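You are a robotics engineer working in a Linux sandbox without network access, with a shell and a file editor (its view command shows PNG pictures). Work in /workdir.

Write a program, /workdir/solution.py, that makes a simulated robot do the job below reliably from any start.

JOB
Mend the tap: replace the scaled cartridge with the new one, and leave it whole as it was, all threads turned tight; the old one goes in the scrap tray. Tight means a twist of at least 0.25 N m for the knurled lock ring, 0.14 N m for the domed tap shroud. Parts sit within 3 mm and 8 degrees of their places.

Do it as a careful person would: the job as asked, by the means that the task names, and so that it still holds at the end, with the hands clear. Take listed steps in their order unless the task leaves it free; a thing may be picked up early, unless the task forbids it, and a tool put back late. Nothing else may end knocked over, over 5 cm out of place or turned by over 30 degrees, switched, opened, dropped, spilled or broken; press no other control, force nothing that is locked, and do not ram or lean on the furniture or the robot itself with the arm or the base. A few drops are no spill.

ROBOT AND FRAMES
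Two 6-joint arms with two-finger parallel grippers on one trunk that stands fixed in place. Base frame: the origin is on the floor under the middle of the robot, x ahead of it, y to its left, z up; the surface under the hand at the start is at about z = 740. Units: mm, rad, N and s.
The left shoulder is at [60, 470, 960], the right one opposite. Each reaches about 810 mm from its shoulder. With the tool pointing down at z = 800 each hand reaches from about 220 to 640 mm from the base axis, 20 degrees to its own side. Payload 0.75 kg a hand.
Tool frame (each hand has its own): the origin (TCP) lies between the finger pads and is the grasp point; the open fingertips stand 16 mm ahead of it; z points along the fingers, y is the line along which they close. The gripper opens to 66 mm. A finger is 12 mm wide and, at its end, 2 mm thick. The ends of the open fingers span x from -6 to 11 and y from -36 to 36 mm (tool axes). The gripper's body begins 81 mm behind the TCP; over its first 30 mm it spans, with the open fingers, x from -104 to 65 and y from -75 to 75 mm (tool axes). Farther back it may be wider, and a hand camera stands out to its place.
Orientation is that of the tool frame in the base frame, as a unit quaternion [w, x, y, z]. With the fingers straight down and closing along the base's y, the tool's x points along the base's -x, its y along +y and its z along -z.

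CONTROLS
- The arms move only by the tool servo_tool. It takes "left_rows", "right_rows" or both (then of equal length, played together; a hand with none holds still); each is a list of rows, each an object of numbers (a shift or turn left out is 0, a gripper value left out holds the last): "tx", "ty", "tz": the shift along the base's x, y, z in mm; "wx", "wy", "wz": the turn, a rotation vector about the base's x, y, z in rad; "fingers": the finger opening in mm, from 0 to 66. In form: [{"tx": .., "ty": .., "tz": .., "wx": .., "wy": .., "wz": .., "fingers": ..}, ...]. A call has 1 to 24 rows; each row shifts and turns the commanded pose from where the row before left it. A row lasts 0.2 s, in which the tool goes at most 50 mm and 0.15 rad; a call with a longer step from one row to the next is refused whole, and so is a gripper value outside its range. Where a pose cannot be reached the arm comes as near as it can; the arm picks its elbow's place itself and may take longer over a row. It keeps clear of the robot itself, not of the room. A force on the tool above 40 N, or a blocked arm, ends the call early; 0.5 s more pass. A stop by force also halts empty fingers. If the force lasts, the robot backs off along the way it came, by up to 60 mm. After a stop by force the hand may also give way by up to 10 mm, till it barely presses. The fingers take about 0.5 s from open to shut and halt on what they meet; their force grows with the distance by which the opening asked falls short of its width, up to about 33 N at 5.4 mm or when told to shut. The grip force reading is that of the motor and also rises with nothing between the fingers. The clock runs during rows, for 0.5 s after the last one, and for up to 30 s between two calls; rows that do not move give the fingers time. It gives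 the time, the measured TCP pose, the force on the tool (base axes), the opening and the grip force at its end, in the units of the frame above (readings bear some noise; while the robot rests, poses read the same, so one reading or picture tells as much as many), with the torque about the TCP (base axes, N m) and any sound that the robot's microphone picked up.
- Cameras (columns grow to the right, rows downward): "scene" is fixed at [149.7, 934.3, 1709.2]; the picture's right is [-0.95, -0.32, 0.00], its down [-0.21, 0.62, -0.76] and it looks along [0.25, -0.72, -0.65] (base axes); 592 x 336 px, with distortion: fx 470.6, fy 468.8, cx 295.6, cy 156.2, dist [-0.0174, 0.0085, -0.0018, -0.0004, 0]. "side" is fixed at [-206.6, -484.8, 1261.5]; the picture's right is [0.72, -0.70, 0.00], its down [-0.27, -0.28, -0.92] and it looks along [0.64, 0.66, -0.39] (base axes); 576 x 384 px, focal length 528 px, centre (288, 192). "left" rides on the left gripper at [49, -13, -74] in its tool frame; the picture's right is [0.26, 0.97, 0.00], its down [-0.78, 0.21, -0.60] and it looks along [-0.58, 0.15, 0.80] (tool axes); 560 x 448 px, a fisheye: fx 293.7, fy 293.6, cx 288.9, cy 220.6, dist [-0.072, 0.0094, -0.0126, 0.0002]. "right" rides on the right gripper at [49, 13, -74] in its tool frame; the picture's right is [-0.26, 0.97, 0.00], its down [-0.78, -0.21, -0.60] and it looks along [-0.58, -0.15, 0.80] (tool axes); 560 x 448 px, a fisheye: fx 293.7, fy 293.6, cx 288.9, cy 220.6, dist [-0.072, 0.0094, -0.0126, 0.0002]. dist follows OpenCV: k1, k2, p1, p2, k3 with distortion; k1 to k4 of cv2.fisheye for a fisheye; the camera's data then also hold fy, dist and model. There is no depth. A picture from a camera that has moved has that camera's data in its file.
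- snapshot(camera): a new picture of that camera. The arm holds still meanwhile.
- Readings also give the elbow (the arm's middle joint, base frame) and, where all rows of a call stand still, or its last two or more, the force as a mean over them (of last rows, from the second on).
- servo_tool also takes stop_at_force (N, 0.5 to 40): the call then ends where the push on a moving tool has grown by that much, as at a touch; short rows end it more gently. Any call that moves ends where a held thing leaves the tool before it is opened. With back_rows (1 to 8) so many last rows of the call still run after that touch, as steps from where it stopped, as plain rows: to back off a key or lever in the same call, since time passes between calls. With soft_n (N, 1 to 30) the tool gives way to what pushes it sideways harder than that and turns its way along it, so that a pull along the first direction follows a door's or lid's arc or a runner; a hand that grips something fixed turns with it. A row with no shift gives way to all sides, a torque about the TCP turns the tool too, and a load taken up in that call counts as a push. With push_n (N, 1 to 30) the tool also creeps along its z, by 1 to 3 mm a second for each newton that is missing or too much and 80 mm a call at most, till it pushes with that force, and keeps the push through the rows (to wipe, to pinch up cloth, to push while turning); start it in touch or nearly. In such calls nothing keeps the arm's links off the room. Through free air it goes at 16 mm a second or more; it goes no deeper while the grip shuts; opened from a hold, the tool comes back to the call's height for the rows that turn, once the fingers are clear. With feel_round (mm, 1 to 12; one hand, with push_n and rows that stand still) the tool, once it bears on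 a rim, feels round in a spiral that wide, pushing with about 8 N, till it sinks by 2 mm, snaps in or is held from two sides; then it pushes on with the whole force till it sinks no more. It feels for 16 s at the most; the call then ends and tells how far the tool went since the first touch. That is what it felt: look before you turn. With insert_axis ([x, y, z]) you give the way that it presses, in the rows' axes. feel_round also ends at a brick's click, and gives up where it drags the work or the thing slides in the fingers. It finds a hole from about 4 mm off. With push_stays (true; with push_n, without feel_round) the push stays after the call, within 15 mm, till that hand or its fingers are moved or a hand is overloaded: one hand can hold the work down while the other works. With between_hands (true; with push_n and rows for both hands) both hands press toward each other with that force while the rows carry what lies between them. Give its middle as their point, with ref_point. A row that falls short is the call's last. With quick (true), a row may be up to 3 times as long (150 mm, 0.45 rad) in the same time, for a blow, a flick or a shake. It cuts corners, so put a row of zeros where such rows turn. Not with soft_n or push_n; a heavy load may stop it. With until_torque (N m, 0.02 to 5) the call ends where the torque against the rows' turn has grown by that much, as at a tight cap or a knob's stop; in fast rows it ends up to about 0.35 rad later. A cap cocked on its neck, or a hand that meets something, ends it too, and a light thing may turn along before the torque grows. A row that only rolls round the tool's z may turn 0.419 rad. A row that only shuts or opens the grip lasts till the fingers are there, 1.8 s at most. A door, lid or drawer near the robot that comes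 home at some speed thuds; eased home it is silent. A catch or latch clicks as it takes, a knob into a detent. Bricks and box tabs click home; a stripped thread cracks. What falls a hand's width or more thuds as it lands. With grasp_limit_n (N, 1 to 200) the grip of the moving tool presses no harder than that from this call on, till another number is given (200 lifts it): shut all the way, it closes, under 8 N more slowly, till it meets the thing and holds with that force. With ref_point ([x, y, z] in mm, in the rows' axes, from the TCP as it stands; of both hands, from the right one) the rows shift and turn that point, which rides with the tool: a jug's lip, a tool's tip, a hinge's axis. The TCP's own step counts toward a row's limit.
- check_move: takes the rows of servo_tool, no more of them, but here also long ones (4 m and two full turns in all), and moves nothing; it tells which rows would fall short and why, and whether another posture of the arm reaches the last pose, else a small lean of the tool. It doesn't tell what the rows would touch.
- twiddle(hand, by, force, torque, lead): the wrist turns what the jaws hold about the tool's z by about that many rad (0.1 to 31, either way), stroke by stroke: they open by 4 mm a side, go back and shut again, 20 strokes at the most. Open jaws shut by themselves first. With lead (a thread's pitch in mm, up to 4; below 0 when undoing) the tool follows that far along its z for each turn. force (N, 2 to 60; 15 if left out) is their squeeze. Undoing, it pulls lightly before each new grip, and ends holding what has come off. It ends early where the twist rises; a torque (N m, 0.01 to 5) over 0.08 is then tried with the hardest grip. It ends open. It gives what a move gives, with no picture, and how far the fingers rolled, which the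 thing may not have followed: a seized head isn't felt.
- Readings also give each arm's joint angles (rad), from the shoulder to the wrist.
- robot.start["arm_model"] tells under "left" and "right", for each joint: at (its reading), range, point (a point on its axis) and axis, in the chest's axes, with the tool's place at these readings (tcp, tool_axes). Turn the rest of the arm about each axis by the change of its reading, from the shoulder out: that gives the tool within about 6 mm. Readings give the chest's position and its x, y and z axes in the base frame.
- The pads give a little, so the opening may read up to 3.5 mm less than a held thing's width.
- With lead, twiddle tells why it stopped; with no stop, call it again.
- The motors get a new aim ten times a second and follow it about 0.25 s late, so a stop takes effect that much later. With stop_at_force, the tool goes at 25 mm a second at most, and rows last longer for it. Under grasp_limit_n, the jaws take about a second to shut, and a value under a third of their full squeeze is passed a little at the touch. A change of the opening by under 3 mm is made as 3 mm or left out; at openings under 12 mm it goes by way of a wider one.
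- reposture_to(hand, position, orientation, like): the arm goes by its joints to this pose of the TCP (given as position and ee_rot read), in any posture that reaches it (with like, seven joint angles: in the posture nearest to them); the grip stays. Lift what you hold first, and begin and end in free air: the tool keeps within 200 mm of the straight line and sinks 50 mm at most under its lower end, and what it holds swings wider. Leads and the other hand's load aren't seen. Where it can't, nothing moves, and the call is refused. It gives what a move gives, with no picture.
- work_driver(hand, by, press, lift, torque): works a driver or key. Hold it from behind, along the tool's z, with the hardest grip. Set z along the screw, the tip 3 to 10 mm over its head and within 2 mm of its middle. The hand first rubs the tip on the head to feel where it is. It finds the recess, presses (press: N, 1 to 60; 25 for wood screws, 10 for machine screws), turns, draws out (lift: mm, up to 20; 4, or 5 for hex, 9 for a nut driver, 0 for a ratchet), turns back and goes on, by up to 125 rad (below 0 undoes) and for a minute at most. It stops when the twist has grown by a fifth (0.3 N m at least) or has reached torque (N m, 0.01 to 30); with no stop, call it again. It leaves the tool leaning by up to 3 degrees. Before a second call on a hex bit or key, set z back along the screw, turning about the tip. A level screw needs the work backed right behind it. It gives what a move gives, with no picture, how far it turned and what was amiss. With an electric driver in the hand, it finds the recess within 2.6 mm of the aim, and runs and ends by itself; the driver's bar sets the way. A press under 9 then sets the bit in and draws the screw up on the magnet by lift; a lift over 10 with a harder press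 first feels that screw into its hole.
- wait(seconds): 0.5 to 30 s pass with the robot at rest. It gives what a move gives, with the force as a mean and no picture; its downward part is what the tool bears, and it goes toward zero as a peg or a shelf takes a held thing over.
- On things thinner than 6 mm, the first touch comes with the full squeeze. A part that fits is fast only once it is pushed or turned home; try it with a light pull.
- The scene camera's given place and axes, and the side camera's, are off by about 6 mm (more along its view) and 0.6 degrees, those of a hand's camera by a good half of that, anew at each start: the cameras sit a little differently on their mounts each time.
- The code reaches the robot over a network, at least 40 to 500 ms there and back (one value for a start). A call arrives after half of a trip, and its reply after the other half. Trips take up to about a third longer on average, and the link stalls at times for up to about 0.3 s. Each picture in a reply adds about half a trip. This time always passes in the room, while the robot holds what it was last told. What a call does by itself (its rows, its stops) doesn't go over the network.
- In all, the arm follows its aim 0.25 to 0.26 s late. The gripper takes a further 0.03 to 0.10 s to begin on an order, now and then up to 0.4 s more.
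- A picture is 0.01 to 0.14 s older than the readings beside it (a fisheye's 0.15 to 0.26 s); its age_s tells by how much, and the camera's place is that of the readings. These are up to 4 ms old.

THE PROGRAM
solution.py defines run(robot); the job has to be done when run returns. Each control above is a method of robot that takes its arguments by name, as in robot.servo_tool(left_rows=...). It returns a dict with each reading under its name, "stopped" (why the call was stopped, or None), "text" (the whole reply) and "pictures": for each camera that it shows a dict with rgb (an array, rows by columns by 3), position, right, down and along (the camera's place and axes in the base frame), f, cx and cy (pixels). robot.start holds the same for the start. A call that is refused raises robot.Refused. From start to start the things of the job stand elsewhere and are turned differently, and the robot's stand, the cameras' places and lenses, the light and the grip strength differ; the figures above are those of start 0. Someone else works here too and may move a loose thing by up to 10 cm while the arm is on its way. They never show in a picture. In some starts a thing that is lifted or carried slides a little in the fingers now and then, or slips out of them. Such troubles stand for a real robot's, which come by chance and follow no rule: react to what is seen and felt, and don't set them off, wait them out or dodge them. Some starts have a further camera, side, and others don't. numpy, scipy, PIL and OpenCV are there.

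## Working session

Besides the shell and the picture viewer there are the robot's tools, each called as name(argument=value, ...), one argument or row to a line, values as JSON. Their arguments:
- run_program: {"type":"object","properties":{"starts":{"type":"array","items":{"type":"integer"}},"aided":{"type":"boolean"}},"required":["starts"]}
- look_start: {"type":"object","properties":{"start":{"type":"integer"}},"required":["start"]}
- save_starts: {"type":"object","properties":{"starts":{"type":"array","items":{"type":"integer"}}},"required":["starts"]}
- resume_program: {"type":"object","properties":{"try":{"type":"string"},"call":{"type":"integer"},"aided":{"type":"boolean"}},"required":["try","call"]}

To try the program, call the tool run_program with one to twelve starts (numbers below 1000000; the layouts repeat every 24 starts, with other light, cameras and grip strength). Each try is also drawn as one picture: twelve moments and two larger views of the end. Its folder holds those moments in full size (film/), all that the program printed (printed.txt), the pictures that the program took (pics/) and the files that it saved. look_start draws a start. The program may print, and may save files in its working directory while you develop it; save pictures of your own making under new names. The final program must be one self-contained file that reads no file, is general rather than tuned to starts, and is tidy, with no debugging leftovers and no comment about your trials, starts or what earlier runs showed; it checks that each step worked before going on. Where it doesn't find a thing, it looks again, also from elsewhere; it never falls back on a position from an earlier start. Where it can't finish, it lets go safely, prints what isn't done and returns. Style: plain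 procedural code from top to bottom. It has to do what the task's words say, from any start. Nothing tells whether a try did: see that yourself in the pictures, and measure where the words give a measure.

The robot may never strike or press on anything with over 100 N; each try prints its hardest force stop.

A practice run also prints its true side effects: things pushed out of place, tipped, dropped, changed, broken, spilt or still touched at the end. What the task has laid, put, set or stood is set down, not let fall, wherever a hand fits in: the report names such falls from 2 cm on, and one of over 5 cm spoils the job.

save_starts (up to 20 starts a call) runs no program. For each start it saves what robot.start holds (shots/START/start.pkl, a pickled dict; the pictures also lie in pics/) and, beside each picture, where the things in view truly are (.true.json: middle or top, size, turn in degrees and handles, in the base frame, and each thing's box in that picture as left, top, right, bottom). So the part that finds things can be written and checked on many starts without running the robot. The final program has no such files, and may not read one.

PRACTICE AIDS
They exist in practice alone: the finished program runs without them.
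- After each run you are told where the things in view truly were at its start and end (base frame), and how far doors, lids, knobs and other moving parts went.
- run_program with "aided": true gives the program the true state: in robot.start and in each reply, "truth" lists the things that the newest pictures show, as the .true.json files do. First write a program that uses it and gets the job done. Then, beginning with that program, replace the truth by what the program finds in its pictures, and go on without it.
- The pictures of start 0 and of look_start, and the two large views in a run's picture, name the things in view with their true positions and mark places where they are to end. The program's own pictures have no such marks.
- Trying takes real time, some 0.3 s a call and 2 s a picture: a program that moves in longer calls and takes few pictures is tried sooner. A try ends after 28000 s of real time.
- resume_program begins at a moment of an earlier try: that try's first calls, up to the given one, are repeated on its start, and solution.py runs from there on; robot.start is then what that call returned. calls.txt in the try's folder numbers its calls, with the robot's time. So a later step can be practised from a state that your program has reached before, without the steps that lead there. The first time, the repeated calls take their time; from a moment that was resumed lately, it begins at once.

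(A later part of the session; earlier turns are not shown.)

```bash
cd /workdir && cat src/a_arm.py src/b_cam.py
```

```text
"""Mend the mixer tap: strip it, swap the cartridge, and build it up again.

Lengths are in mm and angles in rad. Poses are true ones: the program first
measures the errors of the arm and its camera against the pattern of the table.
"""
from types import SimpleNamespace

import cv2
import numpy as np
from scipy.ndimage import map_coordinates
from scipy.optimize import least_squares
from scipy.spatial.transform import Rotation

# ---------------------------------------------------------------- the robot
TABLE = 740.0
UP = np.array([0.0, 0.0, 1.0])
DOWN = np.diag([-1.0, 1.0, -1.0])
LINKS = np.array([[0, 0, 0], [59.55, 0, 300], [300, 0, 0], [0, 0, 0], [0, 0, 0], [199.8, 0, 0]])
JOINT_LOW = np.array([-3.0, -1.7, 0.42, -3.0, -1.75, -2.95])
JOINT_HIGH = np.array([3.0, 1.19, 3.0, 3.0, 2.1, 2.95])
DEAD_BAND = np.array([5.5, 15.0, 9.0, 1.5, 2.0, 5.0]) / 1000   # friction holds a joint this far from its aim
TIP = 16.0                                                     # fingertips ahead of the TCP
PAD_X = 3.0                                                    # middle of the pads, along the tool's x
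OPEN = 66.0

S = SimpleNamespace()   # all that is known in this run


class Trouble(Exception):
    """A step that could not be done."""


def turn(vector):
    return cv2.Rodrigues(np.asarray(vector, float))[0]


def turn_vector(matrix):
    return Rotation.from_matrix(matrix).as_rotvec()


def about_z(angle):
    return turn(UP * angle)


def wrap(angle, period=2 * np.pi):
    return (angle + period / 2) % period - period / 2


def at(xy, z):
    return np.array([xy[0], xy[1], z], float)


def heading(angle):
    return np.array([np.cos(angle), np.sin(angle), 0.0])


def bearing(vector):
    return np.arctan2(vector[1], vector[0])


def apart(a, b):
    return np.hypot(a[0] - b[0], a[1] - b[1])


# ---------------------------------------------------------------- kinematics
def forward(hand, q):
    """Tool position, tool axes and Jacobian of the ideal arm."""
    side = -1 if hand == "left" else 1
    axes = np.array([[0, 0, side], [0, 1, 0], [0, 1, 0], [side, 0, 0], [0, 1, 0], [side, 0, 0]])
    p, R, points, directions = S.shoulder[hand], np.eye(3), [], []
    for axis, link, angle in zip(axes, LINKS, q - np.array([0, 0, np.pi / 2, 0, 0, 0])):
        points.append(p)
        directions.append(R @ axis)
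        R = R @ turn(axis * angle)
        p = p + R @ link
    jacobian = np.r_[np.cross(directions, p - np.array(points)).T, np.transpose(directions)]
    return p, R @ np.array([[0, 0, 1], [0, 1, 0], [-1, 0, 0]]), jacobian


def inverse(hand, p, R, q):
    """Joint angles of the ideal arm for a pose, near q."""
    q, weight = np.array(q, float), np.array([1, 1, 1, 200, 200, 200])
    for _ in range(60):
        here, axes, jacobian = forward(hand, q)
        error = np.r_[p - here, turn_vector(R @ axes.T)] * weight
        if np.linalg.norm(error) < 0.01:
            break
        jacobian = jacobian * weight[:, None]
        step = np.linalg.solve(jacobian.T @ jacobian + 20 * np.eye(6), jacobian.T @ error)
        q += step * min(1, 0.3 / (abs(step).max() + 1e-9))
        q[2] = max(q[2], 0.22)
    return q


def read_pose(hand):
    w, x, y, z = S.reading[hand + "_ee_rot"]
    return np.array(S.reading[hand + "_position"], float), Rotation.from_quat([x, y, z, w]).as_matrix()


def joints(hand):
    return inverse(hand, *read_pose(hand), np.delete(S.reading[hand + "_joint angles"], 2))


def true_pose(hand, q, errors):
    """The errors: six joint offsets, the camera's shift and turn, the shoulder's shift and turn (mm, mrad)."""
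    p, R, _ = forward(hand, q + errors[:6] / 1000)
    lean, shoulder = turn(errors[15:] / 1000), S.shoulder[hand]
    return shoulder + errors[12:15] + lean @ (p - shoulder), lean @ R


def tool(hand):
    return true_pose(hand, joints(hand), S.errors[hand])


def joints_for(hand, p, R, near):
    """The joint readings at which the tool truly has this pose."""
    errors, shoulder = S.errors[hand], S.shoulder[hand]
    lean, offsets = turn(errors[15:] / 1000).T, errors[:6] / 1000
    return inverse(hand, shoulder + lean @ (p - shoulder - errors[12:15]), lean @ R, near + offsets) - offsets


def outward(hand, xy):
    return bearing(at(xy, 0) - S.shoulder[hand])


def hand_axes(hand, xy, roll=0.0, lean=0.0):
    """Fingers down, rolled out of the plane of the arm and leaning away from the hand's camera."""
    return about_z(outward(hand, xy) + roll) @ turn([0, -lean, 0]) @ DOWN


def posture(hand, p, R):
    """The joint readings for a pose with the elbow up and the forearm unrolled."""
    side = -1 if hand == "left" else 1
    out = outward(hand, p - 200 * R[:, 2])
    roll = wrap(np.arctan2(R[1, 1], R[0, 1]) - np.pi / 2 - out)
    return joints_for(hand, p, R, np.array([side * out, 0.6, 1.1, 0, 1.3, -side * roll]))


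def reachable(hand, p, R):
    q = posture(hand, p, R)
    inside = np.all(q > JOINT_LOW) and np.all(q < JOINT_HIGH) and q[4] > 0.2
    return bool(inside and np.linalg.norm(true_pose(hand, q, S.errors[hand])[0] - p) < 0.5)


# ---------------------------------------------------------------- motion
def servo(hand, rows, **options):
    for first in range(0, len(rows), 24):
        S.reading = S.robot.servo_tool(**{hand + "_rows": rows[first:first + 24]}, **options)
        if S.reading["stopped"]:
            S.aim[hand] = joints(hand)
            if "left the tool" in S.reading["stopped"]:
                raise Trouble("the part slipped out of the fingers")
            break
    return S.reading["stopped"]


def row(shift, spin=(0, 0, 0)):
    return dict(zip(("tx", "ty", "tz", "wx", "wy", "wz"), map(float, (*shift, *spin))))


def command(hand, q):
    """The pose that has to be commanded for the joints to be drawn to q in spite of their weight."""
    radius = 306 * np.sin(q[1] + 0.196) + 300 * np.sin(q[1] + q[2])
    return forward(hand, q - np.array([0, 0.07 * (radius - 200), 0, 0, 14, 0]) / 1000)[:2]


def aim_along(hand, aims, rest=1, **options):
    """Lead the joints' aims through these angles. The arm follows them as far as friction and contact let it."""
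    poses, rows = [command(hand, q) for q in [S.aim[hand], *aims]], []
    for (p0, R0), (p1, R1) in zip(poses, poses[1:]):
        shift, spin = p1 - p0, turn_vector(R1 @ R0.T)
        only_rolls = np.linalg.norm(shift) < 1e-6 and np.linalg.norm(np.cross(spin, R0[:, 2])) < 1e-6
        pieces = int(max(np.linalg.norm(shift) / 49, np.linalg.norm(spin) / (0.41 if only_rolls else 0.148))) + 1
        rows += [row(shift.round(5) / pieces, spin / pieces)] * pieces
    S.aim[hand] = aims[-1]
    return servo(hand, rows + [{}] * rest, **options)


def follow(hand, path, rest=1, free=True, **options):
    """Lead the joints along a path, a row for each point, taking up their dead bands as they reverse.

    In free air the place where the joints end tells anew where their aims lie.
    """
    q = first = joints(hand)
    slack, aims = np.clip(S.aim[hand] - q, -DEAD_BAND, DEAD_BAND), []
    for ahead in path:
        moving = abs(ahead - q) * len(path) > 0.0004
        slack = np.where(moving, DEAD_BAND * np.sign(ahead - q), slack * 0.7 ** (1 / len(path)))
        if not aims and len(path) > 1:
            aims.append(q + slack)
        q = ahead
        aims.append(q + slack)
    stopped = aim_along(hand, aims, rest, **options)
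    if free and stopped:
        raise Trouble("the %s arm was stopped on its way" % hand)
    if free:
        lag = np.clip(S.aim[hand] - joints(hand), -DEAD_BAND, DEAD_BAND)
        S.aim[hand] = joints(hand) + np.where(abs(q - first) > 0.06, slack, lag)
    return stopped


def move(hand, p, R=None, step=35.0, rest=1, **options):
    """Go straight to a pose, by at most so many mm in a row, turning the way that the wrist allows."""
    q = joints(hand)
    p0, R0 = true_pose(hand, q, S.errors[hand])
    R = R0 if R is None else R
    roll = wrap(bearing(R[:, 1]) - bearing(R0[:, 1]))
    if abs(roll) > 1.0:
        goal = posture(hand, p, R)
        side = -1 if hand == "left" else 1
        expected = side * ((goal[0] - q[0]) - (goal[5] - q[5]))
        roll = expected + wrap(roll - expected)
    lean = turn_vector(R @ (about_z(roll) @ R0).T)
    count = int(max(np.linalg.norm(p - p0) / step, (abs(roll) + np.linalg.norm(lean)) / 0.135)) + 1
    path = []
    for part in np.arange(1, count + 1) / count:
        q = joints_for(hand, p0 + part * (p - p0), turn(part * lean) @ about_z(part * roll) @ R0, q)
        path.append(q)
    return follow(hand, path, rest, **options)


def trim(hand, p, R, point=np.zeros(3), across=0.6, along=1.0, angle=0.016, tries=10):
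    """Close in on a pose in free air, above all with this point of the tool.

    The wrist, which sticks least, makes the finest steps.
    """
    weight = np.array([1, 1, 0.5, 30, 30, 30])
    for _ in range(tries):
        here, axes = tool(hand)
        error = np.r_[p + R @ point - here - axes @ point, turn_vector(R @ axes.T)]
        if np.hypot(*error[:2]) < across and abs(error[2]) < along and np.linalg.norm(error[3:]) < angle:
            return True
        q = joints(hand)
        jacobian = forward(hand, q)[2]
        jacobian[:3] += np.cross(jacobian[3:].T, axes @ point).T
        for used in ([3, 4, 5], [2, 3, 4, 5], [0, 2, 3, 4, 5], [0, 1, 2, 3, 4, 5]):
            step = np.zeros(6)
            step[used] = np.linalg.lstsq(jacobian[:, used] * weight[:, None], error * weight, rcond=0.004)[0]
            left = error - jacobian @ step
            if abs(left[2]) < 0.7 * along and np.linalg.norm(left[3:]) < 0.7 * angle:
                break
        follow(hand, [q + 0.85 * step])
    return False


def spin(hand, angle, step=2.8, rest=1, **options):
    """Roll the wrist alone, anticlockwise as seen from above."""
    roll = np.array([0, 0, 0, 0, 0, angle if hand == "left" else -angle])
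    count = int(np.ceil(abs(angle) / step))
    return aim_along(hand, [S.aim[hand] + roll * (k + 1) / count for k in range(count)], rest, **options)


def relax(hand):
    """Stop pressing on whatever the hand or its load touches."""
    aim_along(hand, [joints(hand)], rest=2)


def set_fingers(hand, opening, **options):
    servo(hand, [{"fingers": float(np.clip(opening, 0, OPEN))}, {}], **options)
    return S.reading[hand + "_grip_width"]


# ---------------------------------------------------------------- cameras
TABLE_COLOUR = np.float32([100, 145, 150])
CHART_ORIGIN = np.array([160, -380])     # the chart of the table's pattern has one pixel a mm
CHART_SIZE = (600, 980)
ERROR_SPREAD = np.r_[20, 15, 15, 50, 40, 50, [4] * 3, [7] * 3, [5] * 3, 8, 8, 1]


def given_pose(picture):
    u, _, v = np.linalg.svd(np.array([picture["right"], picture["down"], picture["along"]], float).T)
    return np.array(picture["position"], float), u @ v


def camera_pose(hand, q, errors):
    p, R = true_pose(hand, q, errors)
    offset, axes = S.mount[hand]
    return p + R @ (offset + errors[6:9]), R @ turn(errors[9:12] / 1000) @ axes


def lens(picture, points):
    """Pixels of points that are given in the camera's axes."""
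    x, y, z = np.moveaxis(np.asarray(points, float), -1, 0)
    k = picture.get("dist", np.zeros(5))
    if picture.get("model") == "fisheye":
        radius = np.hypot(x, y) + 1e-9
        angle = np.minimum(np.arctan2(radius, z), 1.3)
        scale = angle * np.polyval([k[3], k[2], k[1], k[0], 1], angle ** 2) / radius
    else:
        z = np.maximum(z, 1)
        scale = np.polyval([k[1], k[0], 1], np.minimum((x * x + y * y) / z ** 2, 2)) / z
    return np.stack([picture["f"] * x * scale + picture["cx"],
                     picture.get("fy", picture["f"]) * y * scale + picture["cy"]], -1)


def project(view, points):
    return lens(view.picture, (np.asarray(points, float) - view.p) @ view.R)


def sample(image, pixels, outside=0.0):
    """Values of an image at a two-dimensional array of pixels."""
    pixels = pixels.astype(np.float32)
    return cv2.remap(image, pixels[..., 0], pixels[..., 1], cv2.INTER_LINEAR, borderValue=(outside,) * 3)


def blur(image, sigma):
    return cv2.GaussianBlur(image.astype(np.float32), (0, 0), sigma)


def make_view(picture, p, R):
    """A picture with its pose; the colours are scaled so that the table always looks the same."""
    rgb = picture["rgb"].astype(np.float32)
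    pixels = blur(rgb, 2)[::3, ::3].reshape(-1, 3) + 1
    pixels = pixels[pixels.sum(1) > 0.6 * np.percentile(pixels.sum(1), 75)]
    pixels = pixels[abs(np.log(pixels[:, 2] / pixels[:, 1])) < 0.25]
    teal = np.log(pixels[:, 1] * pixels[:, 2] / pixels[:, 0] ** 2) / 2
    rgb *= TABLE_COLOUR / np.median(pixels[teal > np.percentile(teal, 90) - 0.15], 0)
    r, g, b = np.moveaxis(np.log((blur(rgb, 1.5) + 3) / (TABLE_COLOUR + 3)), -1, 0)
    other = (abs(r - (g + b) / 2) > 0.2) | (abs(b - g) > 0.1) | (g < -0.6) | (g > 0.4)
    _, labels, stats, _ = cv2.connectedComponentsWithStats(other.astype(np.uint8))
    bare = (~other | (stats[:, 4] < 80)[labels]).astype(np.float32)
    return SimpleNamespace(picture=picture, p=p, R=R, rgb=rgb, bare=bare, maps={})


def snap(hand):
    picture = S.robot.snapshot(camera=hand)["pictures"][hand]
    p, R = given_pose(picture)
    if hand not in S.mount:
        tcp, axes = read_pose(hand)
        S.mount[hand] = ((p - tcp) @ axes, axes.T @ R)
    offset, axes = S.mount[hand]
    q = inverse(hand, p - R @ axes.T @ offset, R @ axes.T, joints(hand))
    view = make_view(picture, *camera_pose(hand, q, S.errors[hand]))
    view.hand, view.q, view.opening = hand, q, S.reading[hand + "_grip_width"]
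    return view


# ---------------------------------------------------------------- the table's pattern as a ruler
def table_pixels(view):
    """For each cell of the chart its pixel in the view, and how finely the view resolves it."""
    cells = np.stack(np.meshgrid(*(np.arange(0, n, 4) + 1.5 for n in CHART_SIZE), indexing="ij"), -1) + CHART_ORIGIN
    local = (np.dstack([cells, np.full(cells.shape[:2], TABLE)]) - view.p) @ view.R
    distance = np.linalg.norm(local, axis=2)
    grain = distance ** 2 / (view.p[2] - TABLE) / view.picture["f"]
    fineness = (local[..., 2] > 0.5 * distance) * (grain < 2.4) / (0.6 + grain ** 2)
    return (cv2.resize(a.astype(np.float32), CHART_SIZE[::-1]) for a in (lens(view.picture, local), fineness))


def table_pattern(view):
    """The mottling of the bare table as seen from above, and a weight for each cell."""
    pixels, fineness = table_pixels(view)
    inner = cv2.erode(view.bare, np.ones((7, 7)), borderType=cv2.BORDER_CONSTANT, borderValue=0)
    mask = ((sample(inner, pixels) > 0.9) & (fineness > 0.05)).astype(np.float32)
    grey = sample(blur(np.log(view.rgb @ np.float32([0.5, 0.3, 0.2]) + 5), 0.5), pixels) * mask
    fine, broad = (blur(grey, sigma) / (blur(mask, sigma) + 1e-4) for sigma in (1.2, 5))
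    return np.clip(fine - broad, -0.05, 0.08) * mask, fineness * mask


def match_patterns(first, second, reach, half=16, spacing=20):
    """Pairs of table points at which two patterns show the same patch."""
    shared = cv2.blur(((first[1] > 0) & (second[1] > 0)).astype(np.float32), (2 * half + 1,) * 2)
    wide, pairs = half + reach, []
    for i, j in np.argwhere(shared[wide:-wide:spacing, wide:-wide:spacing] > 0.93) * spacing + wide:
        score = cv2.matchTemplate(second[0][i - wide:i + wide + 1, j - wide:j + wide + 1],
                                  first[0][i - half:i + half + 1, j - half:j + half + 1], cv2.TM_CCOEFF_NORMED)
        a, b = np.unravel_index(score.argmax(), score.shape)
        if score[a, b] < 0.5 or not (0 < a < 2 * reach and 0 < b < 2 * reach):
            continue
        shift = [k - reach + (s[2] - s[0]) / (2 * (2 * s[1] - s[0] - s[2]) + 1e-9)
                 for k, s in ((a, score[a - 1:a + 2, b]), (b, score[a, b - 1:b + 2]))]
        pairs.append([[i, j], [i + shift[0], j + shift[1]]])
    pairs = np.reshape(pairs, (-1, 2, 2)) + CHART_ORIGIN
    return np.dstack([pairs, np.full((len(pairs), 2), TABLE)])


def on_table(p, R, rays):
    rays = rays @ R.T
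    return (p + rays * (TABLE - p[2]) / rays[:, 2:])[:, :2]


def robust_fit(misfit, prior, start, scales):
    """Least squares in which misfits beyond a scale, which shrinks from round to round, count little."""
    x = np.array(start, float)
    for scale in scales:
        r = np.r_[misfit(x), prior(x)]
        slopes = np.array([np.r_[misfit(x + step), prior(x + step)] - r for step in np.eye(len(x)) * 1e-3]).T * 1e3
        weight = 1 / (1 + (r / scale) ** 2)
        weight[len(r) - len(prior(x)):] = 1
        x -= np.linalg.solve(slopes.T @ (slopes * weight[:, None]) + 1e-9 * np.eye(len(x)), slopes.T @ (weight * r))
    return x


def tie_views(view, others, reach, count=4):
    """Lines of sight to the same table points, between a view and those that overlap it most."""
    pattern = table_pattern(view)
    patterns = [table_pattern(other) for other in others]
    overlap = [((pattern[1] > 0) & (second[1] > 0)).sum() for second in patterns]
    ties = []
    for k in np.argsort(overlap)[::-1][:count]:
        pairs = match_patterns(pattern, patterns[k], reach, spacing=28)
        other = others[k]
        ties.append((view, other, (pairs[:, 0] - view.p) @ view.R, (pairs[:, 1] - other.p) @ other.R))
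    return ties


def finger_edges(hand, views):
    """Lines of sight to the end edges of the open fingers, each with the side that it belongs to."""
    grey = blur(np.percentile([view.rgb.mean(2) for view in views], 60, axis=0), 0.8)
    offset, axes = S.mount[hand]
    errors, found = S.errors[hand], []
    offset, axes = offset + errors[6:9], turn(errors[9:12] / 1000) @ axes
    for side in (-1, 1):
        x, y = np.meshgrid(np.linspace(1.5, 5.5, 5), side * np.arange(29, 38, 0.05), indexing="ij")
        rays = (np.dstack([x, y, np.full(x.shape, TIP)]) - offset) @ axes
        profile = sample(grey, lens(views[0].picture, rays)).mean(0)
        fall = np.clip(profile[:-8] - profile[8:], 0, None)
        fall = np.clip(fall - 0.6 * fall.max(), 0, None)
        found.append((side, rays[2, 4 + int(round(fall @ np.arange(len(fall)) / (fall.sum() + 1e-9)))]))
    return found


def tie_gaps(ties, poses):
    """How far apart tied lines of sight meet the table, if some views had these poses."""
    return np.concatenate([on_table(*poses.get(id(a), (a.p, a.R)), rays_a) - on_table(*poses.get(id(b), (b.p, b.R)), rays_b)
                           for a, b, rays_a, rays_b in ties]).ravel()


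def fit_errors(hand, views, ties, edges, scales):
    """Find the arm's errors from the table points that its views share."""
    def misfit(errors):
        return tie_gaps(ties, {id(view): camera_pose(hand, view.q, errors) for view in views})

    def prior(errors):
        offset, axes = S.mount[hand][0] + errors[6:9], turn(errors[9:12] / 1000) @ S.mount[hand][1]
        gaps = [offset[1] + (axes @ ray)[1] * (TIP - offset[2]) / (axes @ ray)[2] - side * views[0].opening / 2
                for side, ray in edges]
        return np.r_[1.5 * errors / ERROR_SPREAD, 6 * np.array(gaps)]

    S.errors[hand] = robust_fit(misfit, prior, S.errors[hand], scales)
    for view in views:
        view.p, view.R = camera_pose(hand, view.q, S.errors[hand])


def survey(hand, poses):
    """Take pictures from these poses and refine the arm's errors with each."""
    views = [view for view in S.views if view.hand == hand]
    for p, R in poses:
        move(hand, p, R, rest=3)
        view = snap(hand)
        S.ties[hand] += tie_views(view, views, 26)
        S.views.append(view)
        views.append(view)
        if S.ties[hand]:
            fit_errors(hand, views, S.ties[hand], [], (10, 5, 3, 1.5, 1))


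def finish_survey(hand):
    """Match an arm's views closely with each other and with the other arm's, bring in its fingertips, and draw the chart."""
    views = [view for view in S.views if view.hand == hand]
    foreign = [view for view in S.views if view.hand != hand]
    for reach, far, scales in ((8, 45, (30, 15, 8, 4, 2, 1)), (4, 8, (2, 1, 0.5, 0.5))):
        own = [tie for view in views for tie in tie_views(view, [v for v in views if v is not view], reach)]
        shared = [tie for view in views for tie in tie_views(view, foreign, far, 2)]
        fit_errors(hand, views, own + shared, finger_edges(hand, views), scales)
    for ties in (own, shared) if foreign else (own,):
        agreeing = abs(tie_gaps(ties, {})) < 0.8
        print('ties', agreeing.mean(), len(agreeing))
        if agreeing.sum() < max(100, 0.6 * len(agreeing)):
            raise Trouble("the %s arm could not be measured against the table" % hand)
    for view in views:
        add_to_chart(view)


def add_to_chart(view):
    pattern, weight = table_pattern(view)
    total = S.chart[1] + weight
    S.chart = ((S.chart[0] * S.chart[1] + pattern * weight) / (total + 1e-9), total)


def look(hand):
    """A new picture from the hand, its pose refined against the chart."""
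    view = snap(hand)
    pairs = match_patterns(table_pattern(view), S.chart, 7, spacing=14)
    view.drift = np.zeros(6)
    if len(pairs) >= 8:
        rays = (pairs[:, 0] - view.p) @ view.R
        view.drift = robust_fit(
            lambda x: (on_table(view.p + x[:3], turn(x[3:] / 1000) @ view.R, rays) - pairs[:, 1, :2]).ravel(),
            lambda x: x * [1, 1, 1, 0.3, 0.3, 0.3], np.zeros(6), (3, 1, 0.5, 0.5))
        view.p, view.R = view.p + view.drift[:3], turn(view.drift[3:] / 1000) @ view.R
    return view


def begin(robot):
    S.robot, S.reading = robot, robot.start
    hands = ("left", "right")
    chest = np.array(robot.start["chest position"], float).round()
    S.shoulder = {hand: chest + robot.start["arm_model"][hand]["point"][1] for hand in hands}
    S.errors = {hand: np.zeros(18) for hand in hands}
    S.aim = {hand: joints(hand) for hand in hands}
    S.ties = {hand: [] for hand in hands}
    S.mount, S.views = {}, []
    S.chart = (np.zeros(CHART_SIZE, np.float32), np.zeros(CHART_SIZE, np.float32))
```

```bash
cd /workdir && cat src/bz_parts.py src/c_see.py src/c2_fit.py src/dev.py
```

```text
# ---------------------------------------------------------------- the parts
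def make_part(name, colour, profile, boxes=(), **figures):
    """A part is a turned profile (radius, height) and some boxes (two corners each).

    Its frame has its origin in the middle of its underside; its x points to the lever's bar or the cartridge's lug.
    seat, entry: the height of its underside when it is home, and where it starts to fit closely on its way there.
    grip, width, squeeze: the height of the TCP above its underside, the opening there, and the force that it bears.
    """
    profile, boxes = np.array(profile, float), np.reshape(boxes, (-1, 2, 3)).astype(float)
    section = cv2.fillPoly(np.zeros((400, 400), np.uint8), [np.int32(profile * 4 + 50)], 1)
    section[:, :50] = section[:, 50:51]
    return SimpleNamespace(name=name, colour=colour, profile=profile, boxes=boxes, section=cv2.erode(section, np.ones((5, 5))),
                           radius=profile[:, 0].max(), height=max([profile[:, 1].max(), *boxes[:, 1, 2]]), **{"pitch": 0.0, **figures})


def make_cartridge(name, colour):
    return make_part(name, colour, [(0, 0), (17.5, 0), (17.5, 36), (12, 36), (12, 58), (0, 58)],
                     [(-5, -5, 57), (5, 5, 78), (16, -4, 20), (20.5, 4, 30)], seat=826, entry=856, grip=55, width=22.7, squeeze=200)


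LEVER = make_part("lever", "chrome", [(0, 0), (20, 0), (20, 22), (17, 25), (0, 25)], [(18, -6.5, 14), (92, 6.5, 22)],
                  seat=889, entry=904, grip=20, width=38.1, squeeze=200)
SHROUD = make_part("shroud", "chrome", [(23.5, 0), (26, 0), (26, 33), (22, 43), (14, 47), (14, 34), (23.5, 34)],
                   seat=840, entry=872, grip=32, width=52.0, squeeze=200, pitch=1.0)
LIMIT = make_part("hot limit ring", "red", [(12.5, 0), (16.5, 0), (16.5, 9), (12.5, 9)],
                  seat=872, entry=884, grip=17.5, width=32.2, squeeze=20)
LOCK = make_part("lock ring", "brass", [(21, 0), (23, 0), (23, 27.5), (12.5, 27.5), (12.5, 23.5), (21, 23.5)],
                 seat=844.5, entry=868, grip=24, width=46.0, squeeze=200, pitch=1.5)
WASHER = make_part("thrust washer", "white", [(12.5, 0), (19, 0), (19, 6), (12.5, 6)],
                   seat=862, entry=884, grip=17, width=37.0, squeeze=15)
OLD = make_cartridge("scaled cartridge", "brown")
NEW = make_cartridge("new cartridge", "blue")
STACK = [WASHER, LOCK, LIMIT, SHROUD, LEVER]      # what sits on the cartridge, from the bottom up
PARTS = [OLD, NEW, *STACK]


def inside(part, points):
    """Which of these points of a part's frame lie well within its material."""
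    cell = np.clip(np.stack([points[..., 2], np.hypot(points[..., 0], points[..., 1])]) * 4 + 50.5, 0, 399).astype(int)
    within = part.section[cell[0], cell[1]] > 0
    for low, high in part.boxes:
        within |= np.all((points > low + 0.4) & (points < high - 0.4), -1)
    return within


def spaced(start, end, spacing):
    count = int(np.linalg.norm(np.subtract(end, start)) / spacing) + 1
    return start + np.multiply.outer((np.arange(count) + 0.5) / count, np.subtract(end, start))


def circle(radius, height, angles):
    return np.stack(np.broadcast_arrays(radius * np.cos(angles), radius * np.sin(angles), height), -1)


def outline(part, eye, spacing=2.5):
    """What shows of a part from a point of its frame: edge points with their tangents, and surface points with their area."""
    edges, skin = [], []
    for (r0, z0), (r1, z1) in zip(part.profile, np.roll(part.profile, -1, 0)):
        if r0:
            angles = spaced(0, 2 * np.pi, spacing / r0)
            edges.append(np.c_[circle(r0, z0, angles), circle(1, 0, angles + np.pi / 2)])
        outwards, upwards = np.array([z1 - z0, r0 - r1]) / np.hypot(z1 - z0, r1 - r0)
        grazing = (r0 + upwards / outwards * (z0 - eye[2])) / (np.hypot(*eye[:2]) + 1e-9) if outwards > 0 else 2
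        for angle in bearing(eye) + np.arccos(grazing) * np.array([-1, 1]) if abs(grazing) < 1 else ():
            line = spaced(circle(r0, z0, angle), circle(r1, z1, angle), spacing)
            edges.append(np.c_[line, np.tile(circle(r1 - r0, z1 - z0, angle) / np.hypot(z1 - z0, r1 - r0), (len(line), 1))])
        rings = spaced((r0, z0), (r1, z1), 2 * spacing)
        for r, z in rings[rings[:, 0] > 0]:
            angles = spaced(0, 2 * np.pi, 2 * spacing / r)
            area = np.hypot(z1 - z0, r1 - r0) / len(rings) * 2 * np.pi * r / len(angles)
            skin.append(np.c_[circle(r, z, angles), area * circle(outwards, upwards, angles)])
    for box in part.boxes[:1] if part.colour != "blue" else part.boxes:
        for axis, along in enumerate(np.diag(box[1] - box[0])):
            for a in (0, 1):
                for b in (0, 1):
                    start = box[np.roll([0, a, b], axis), [0, 1, 2]]
                    line = spaced(start, start + along, spacing / 2 if part is not LEVER else spacing)
                    edges.append(np.c_[line, np.tile(np.eye(3)[axis], (len(line), 1))])

    def seen(rows):
        rays = (eye - rows[:, :3]) / np.linalg.norm(eye - rows[:, :3], axis=1, keepdims=True)
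        steps = np.r_[0:4:0.7, 4:60:1.5]
        return ~inside(part, rows[:, None, :3] + steps[:, None] * rays[:, None]).any(1), rays

    edges, skin = np.vstack(edges), np.vstack(skin)
    shown, rays = seen(skin)
    area = (skin[:, 3:] * rays).sum(1)
    edges, shown = edges[seen(edges)[0]], shown & (area > 0)
    return edges[:, :3], edges[:, 3:], skin[shown, :3], area[shown]


# ---------------------------------------------------------------- finding things
BLOCK_TOP = 768.5
SCREWS = np.array([[42, 52, 0], [42, -52, 0], [-42, 52, 0], [-42, -52, 0]])


def plan(view, centre, z, half, grain):
    """The view as seen from above on a level plane, with x along the rows and y along the columns."""
    steps = np.arange(-half, half + grain / 2, grain)
    points = np.stack(np.broadcast_arrays(centre[0] + steps[:, None], centre[1] + steps, z), -1)
    return sample(view.rgb, project(view, points))


def peak(score, centre, grain):
    """Where a plan's score is highest, finer than its grain, and how high."""
    i, j = np.clip(np.unravel_index(score.argmax(), score.shape), 1, np.array(score.shape) - 2)
    fine = [np.clip((s[2] - s[0]) / (2 * (2 * s[1] - s[0] - s[2]) + 1e-9), -1, 1) for s in (score[i - 1:i + 2, j], score[i, j - 1:j + 2])]
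    return np.asarray(centre[:2]) + (np.array([i, j]) + fine - (np.array(score.shape) - 1) / 2) * grain, score[i, j]


def ring_mean(image, inner, outer, grain):
    """For each cell of a plan the mean over a ring round it."""
    steps = np.arange(-int(outer / grain) - 1, int(outer / grain) + 2) * grain
    radius = np.hypot(steps[:, None], steps)
    kernel = np.clip(np.minimum(radius - inner if inner else outer, outer - radius) / grain + 0.5, 0, 1)
    return cv2.filter2D(image.astype(np.float32), -1, kernel / kernel.sum(), borderType=cv2.BORDER_CONSTANT)


def shifted(image, offset, grain):
    """A plan in which each cell holds what lies at this offset from it."""
    matrix = np.float32([[1, 0, -offset[1] / grain], [0, 1, -offset[0] / grain]])
    return cv2.warpAffine(image, matrix, image.shape[::-1])


def ramp(value, low, high):
    return np.clip((value - low) / (high - low), 0, 1)


def wooden(rgb):
    r, g, b = np.moveaxis(np.log(rgb + 8), -1, 0)
    return ramp(r - b, 0.2, 0.5) * ramp(g - b, 0.05, 0.2) * ramp(r - g, 0.05, 0.15)


def find_block(views):
    """Roughly where the tap's wooden block stands."""
    centre = (440, 100)
    wood = np.mean([wooden(plan(view, centre, BLOCK_TOP, 280, 3)) for view in views], 0)
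    return peak(ring_mean(wood, 25, 66, 3), centre, 3)


def find_tap(views, near):
    """The tap's axis and turn, from the four screws of its block."""
    def screw_marks(view, centre, half, grain):
        rgb = plan(view, centre, BLOCK_TOP, half, grain)
        pale = ring_mean(rgb[..., 2], 0, 3.5, grain) - ring_mean(rgb[..., 2], 4.5, 7, grain)
        return np.clip(pale / 80, 0, 1) * ramp(ring_mean(wooden(rgb), 5.5, 8, grain), 0.6, 0.9)

    marks = sum(screw_marks(view, near, 110, 1) for view in views)
    tries = [(*peak(sum(np.sqrt(shifted(marks, about_z(yaw) @ screw, 1)) for screw in SCREWS), near, 1), yaw)
             for yaw in np.arange(-np.pi / 2, np.pi / 2, 0.03)]
    axis, _, yaw = max(tries, key=lambda found: found[1])
    seen, model = [], []
    for screw in SCREWS:
        expected = axis + (about_z(yaw) @ screw)[:2]
        for view in views:
            place, score = peak(screw_marks(view, expected, 13, 0.25), expected, 0.25)
            if score > 0.5 and apart(place, expected) < 3:
                seen.append(place)
                model.append(screw)
    if len({tuple(screw) for screw in model}) < 3:
        return None
    fit = robust_fit(lambda x: (x[:2] + (model @ about_z(x[2] / 1000).T)[:, :2] - seen).ravel(), lambda x: 0 * x,
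                     [*axis, yaw * 1000], (1, 0.5, 0.3))
    return fit[:2], fit[2] / 1000


# ---------------------------------------------------------------- fitting a part to pictures
def edge_map(view, sigma):
    """For each pixel the strength of an edge and twice the angle of its normal, as a vector. The fingers are left out."""
    if ("edges", sigma) not in view.maps:
        level = blur(np.log(view.rgb + 25), sigma)
        gx, gy = (cv2.Scharr(level, -1, *order, scale=sigma / 32) for order in ((1, 0), (0, 1)))
        strength = np.sqrt((gx ** 2 + gy ** 2).sum(2)) + 1e-6
        scale = strength * (cv2.dilate(strength, np.ones((2 * int(2 * sigma) + 1,) * 2)) + 0.025)
        view.maps["edges", sigma] = np.dstack([(gx ** 2 - gy ** 2).sum(2), 2 * (gx * gy).sum(2)]) * (unhidden(view) / scale)[..., None]
    return view.maps["edges", sigma]


def unhidden(view):
    dark = (blur(view.rgb, 1.5).max(2) < 78).astype(np.uint8)
    return 1 - cv2.dilate(cv2.morphologyEx(dark, cv2.MORPH_OPEN, np.ones((21, 21))), np.ones((7, 7))).astype(np.float32)


def colour_map(view, colour):
    return np.zeros(view.rgb.shape[:2], np.float32)


def evidence(part, views, p, R, sigma):
    """How well the views bear out each of some similar poses: the length of edge found, and its share of all that should show."""
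    p, R = np.reshape(p, (-1, 3)), np.reshape(R, (-1, 3, 3))
    middle, axes = p.mean(0), R[0]
    found, length = 0.0, 1e-6
    for view in views:
        points, tangents, skin, area = outline(part, (view.p - middle) @ axes, 2.5 if sigma < 1.5 else 4)
        du, dv = (project(view, middle + (points + 0.5 * tangents) @ axes.T) - project(view, middle + (points - 0.5 * tangents) @ axes.T)).T
        weight = np.hypot(du, dv) + 1e-6
        edges = sample(edge_map(view, sigma), project(view, p[:, None] + points @ R.transpose(0, 2, 1)))
        found = found + edges[..., 0] @ ((dv * dv - du * du) / weight) - edges[..., 1] @ (2 * du * dv / weight)
        length += weight.sum()
    return found / length


def refine(part, views, p, R, spread, frame=np.eye(3), sigmas=(2, 2, 2, 1, 1, 1, 1, 1, 1, 1), count=250):
    """The best pose near this one. The spread gives shifts and turns about the part's middle, in the axes of a frame."""
    middle, chance = np.array([0, 0, part.height / 2]), np.random.default_rng(0)
    mean, covariance = np.zeros(6), np.diag(np.square(spread))
    for sigma in sigmas:
        tries = np.vstack([mean, chance.multivariate_normal(mean, covariance, count)])
        axes = Rotation.from_rotvec(tries[:, 3:] @ frame.T).as_matrix() @ R
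        places = p + R @ middle + tries[:, :3] @ frame.T - axes @ middle
        score = evidence(part, views, places, axes, sigma)
        best = tries[np.argsort(score - 0.005 * ((tries / (np.array(spread) + 1e-9)) ** 2).sum(1))[-count // 10:]]
        covariance = 0.25 * covariance + 0.75 * (best - mean).T @ (best - mean) / len(best)
        mean = best.mean(0)
    return places[0], axes[0], score[0]


# ---- development helpers
import pickle, os, time
np.set_printoptions(suppress=True,precision=2,linewidth=200)
LOG=[]; VIEWS=[]
import builtins
def print(*a):
    t=' '.join(map(str,a))
    if hasattr(S,'robot'): open('full.txt','a').write(t+'\n')
    if not hasattr(S,'robot') or '!!' in t or 'TROUBLE' in t: builtins.print(t[:200])
class Rec:
    def __init__(s,robot,n0=0):
        s.r=robot; s.start=robot.start; s.Refused=robot.Refused; s.n=n0; s.truth={t['name']:t for t in robot.start.get('truth',[]) or [] if 'centre' in t}
    def __getattr__(s,n):
        def f(**k):
            r=getattr(s.r,n)(**k); s.n+=1
            LOG.append((s.n,n,k,{a:b for a,b in r.items() if a!='pictures'}))
            for t in r.get('truth',[]) or []:
                if 'centre' in t: s.truth[t['name']]=t
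            return r
        return f
def slim(v):
    d=dict(vars(v)); d.pop('rgb',None); d.pop('bare',None); d.pop('maps',None); d['picture']=dict(d['picture']); return d
def fat(d):
    v=make_view(d['picture'],d['p'],d['R']); vars(v).update(d); return v
_look=look
def look(hand,tag=''):
    v=_look(hand); v.tag=tag; v.n=S.robot.n; v.tool=tool(hand); v.truth=dict(S.robot.truth); v.parts={p.name:(p.p.copy(),p.R.copy(),p.place,getattr(p,'held',None)) for p in PARTS if hasattr(p,'p')}; VIEWS.append(slim(v)); return v
def checkpoint(name):
    d={k:v for k,v in vars(S).items() if k not in('robot','views','ties','reading')}
    d['load']={h:(p.name if p else None) for h,p in getattr(S,'load',{}).items()}; d['parts']=[dict(vars(p)) for p in PARTS]; d['truth']=dict(S.robot.truth)
    d.pop('chart')
    if not os.path.exists('base.pkl'): pickle.dump((S.chart,[slim(v) for v in S.views]),open('base.pkl','wb'))
    pickle.dump((S.robot.n,d),open('ck_%s.pkl'%name,'wb')); print('CK',name,S.robot.n)
def loadck(path):
    c=pickle.load(open(path,'rb')); vars(S).update(c[1]); S.ties={'left':[],'right':[]}
    if len(c)==3: views=c[2]
    else:
        S.chart,views=pickle.load(open(os.path.dirname(path)+'/base.pkl','rb'))
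        for p,d in zip(PARTS,S.parts):
            for k in ('p','R','place','held'):
                if k in d: setattr(p,k,d[k])
        S.load={h:([p for p in PARTS if p.name==n][0] if n else None) for h,n in S.load.items()}
    S.views=[fat(v) for v in views]; return c[0]
def restore(robot,path):
    n=loadck(path); S.robot=Rec(robot,n); S.reading=robot.start; S.robot.truth=S.truth
    if 'left_position' not in S.reading: S.reading=S.robot.wait(seconds=0.5)
    if not hasattr(S,'aim'): S.aim={h:joints(h)+S.slack[h] for h in ('left','right')}
def dump():
    pickle.dump(LOG,open('log.pkl','wb')); pickle.dump(VIEWS,open('views.pkl','wb'))
def show(tag,h='left'):
    r=S.reading; p,R=tool(h)
    print('%s #%d'%(tag,S.robot.n),'p',p.round(1),'tilt',np.degrees(R[:2,2]).round(1),'yaw %.1f'%np.degrees(bearing(-R[:,0])),'F',r[h+'_ft_force'],'M',r[h+'_moment'],'w',r[h+'_grip_width'],r[h+'_gripper_force'],'lag',((S.aim[h]-joints(h))*1000).round(0).astype(int),extra(r))
def extra(r):
    return ' | '.join(l for l in r['text'].split('\n') if not l.startswith(('time','left_','right_','chest','left joints','right joints','truth')))[:300]
def tr(*names):
    for t in S.robot.truth.values():
        if any(n in t['name'] for n in names): print('   T',t['name'],t['centre'],t['size'],'yaw',t['yaw'],'tilt',t['tilt'],t['foot_top_z'])
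def twid(h,**k):
    S.reading=S.robot.twiddle(hand=h,**k); show('twiddle %s'%k,h)
def go(h,p,R,point=np.zeros(3),**k):
    move(h,p,R,**k); return trim(h,p,R,point)
def rest(h,n=2): servo(h,[{}]*n)
def T(name):
    t=[t for t in S.robot.truth.values() if name in t['name']][0]; c=np.array(t['centre'],float); yaw=np.radians(t['yaw'])
    if 'cart' in t['name']: c=c-1.5*heading(yaw-np.pi/2)
    if 'lever' in t['name']: c=c-36*heading(yaw-np.pi/2)
    c=at(S.axis,0)+about_z(S.yaw)@(c-[*getattr(S,'true_axis',(470,135)),0])
    return c[:2],yaw-np.pi/2+S.yaw

def cmp(part,h='left'):
    t=[t for t in S.robot.truth.values() if part.name in t['name']]
    if not t: return
    t=t[0]; P,lug=T(part.name); p,R=tool(h)
    if part.place=='hand': bp,bR=p+R@part.held[0],R@part.held[1]
    else: bp,bR=part.p,part.R
    d=(at(P,t['centre'][2])-(bp+bR[:,2]*part.height/2))@R
    print('   CMP%s'%('!!' if np.linalg.norm(d)>4 or t['tilt']>4 else ''),part.name,part.place,'d(tool)',d.round(1),'tilt',t['tilt'],'dyaw %.0f'%np.degrees(wrap(lug-bearing(bR[:,0]))),t['foot_top_z'])
```

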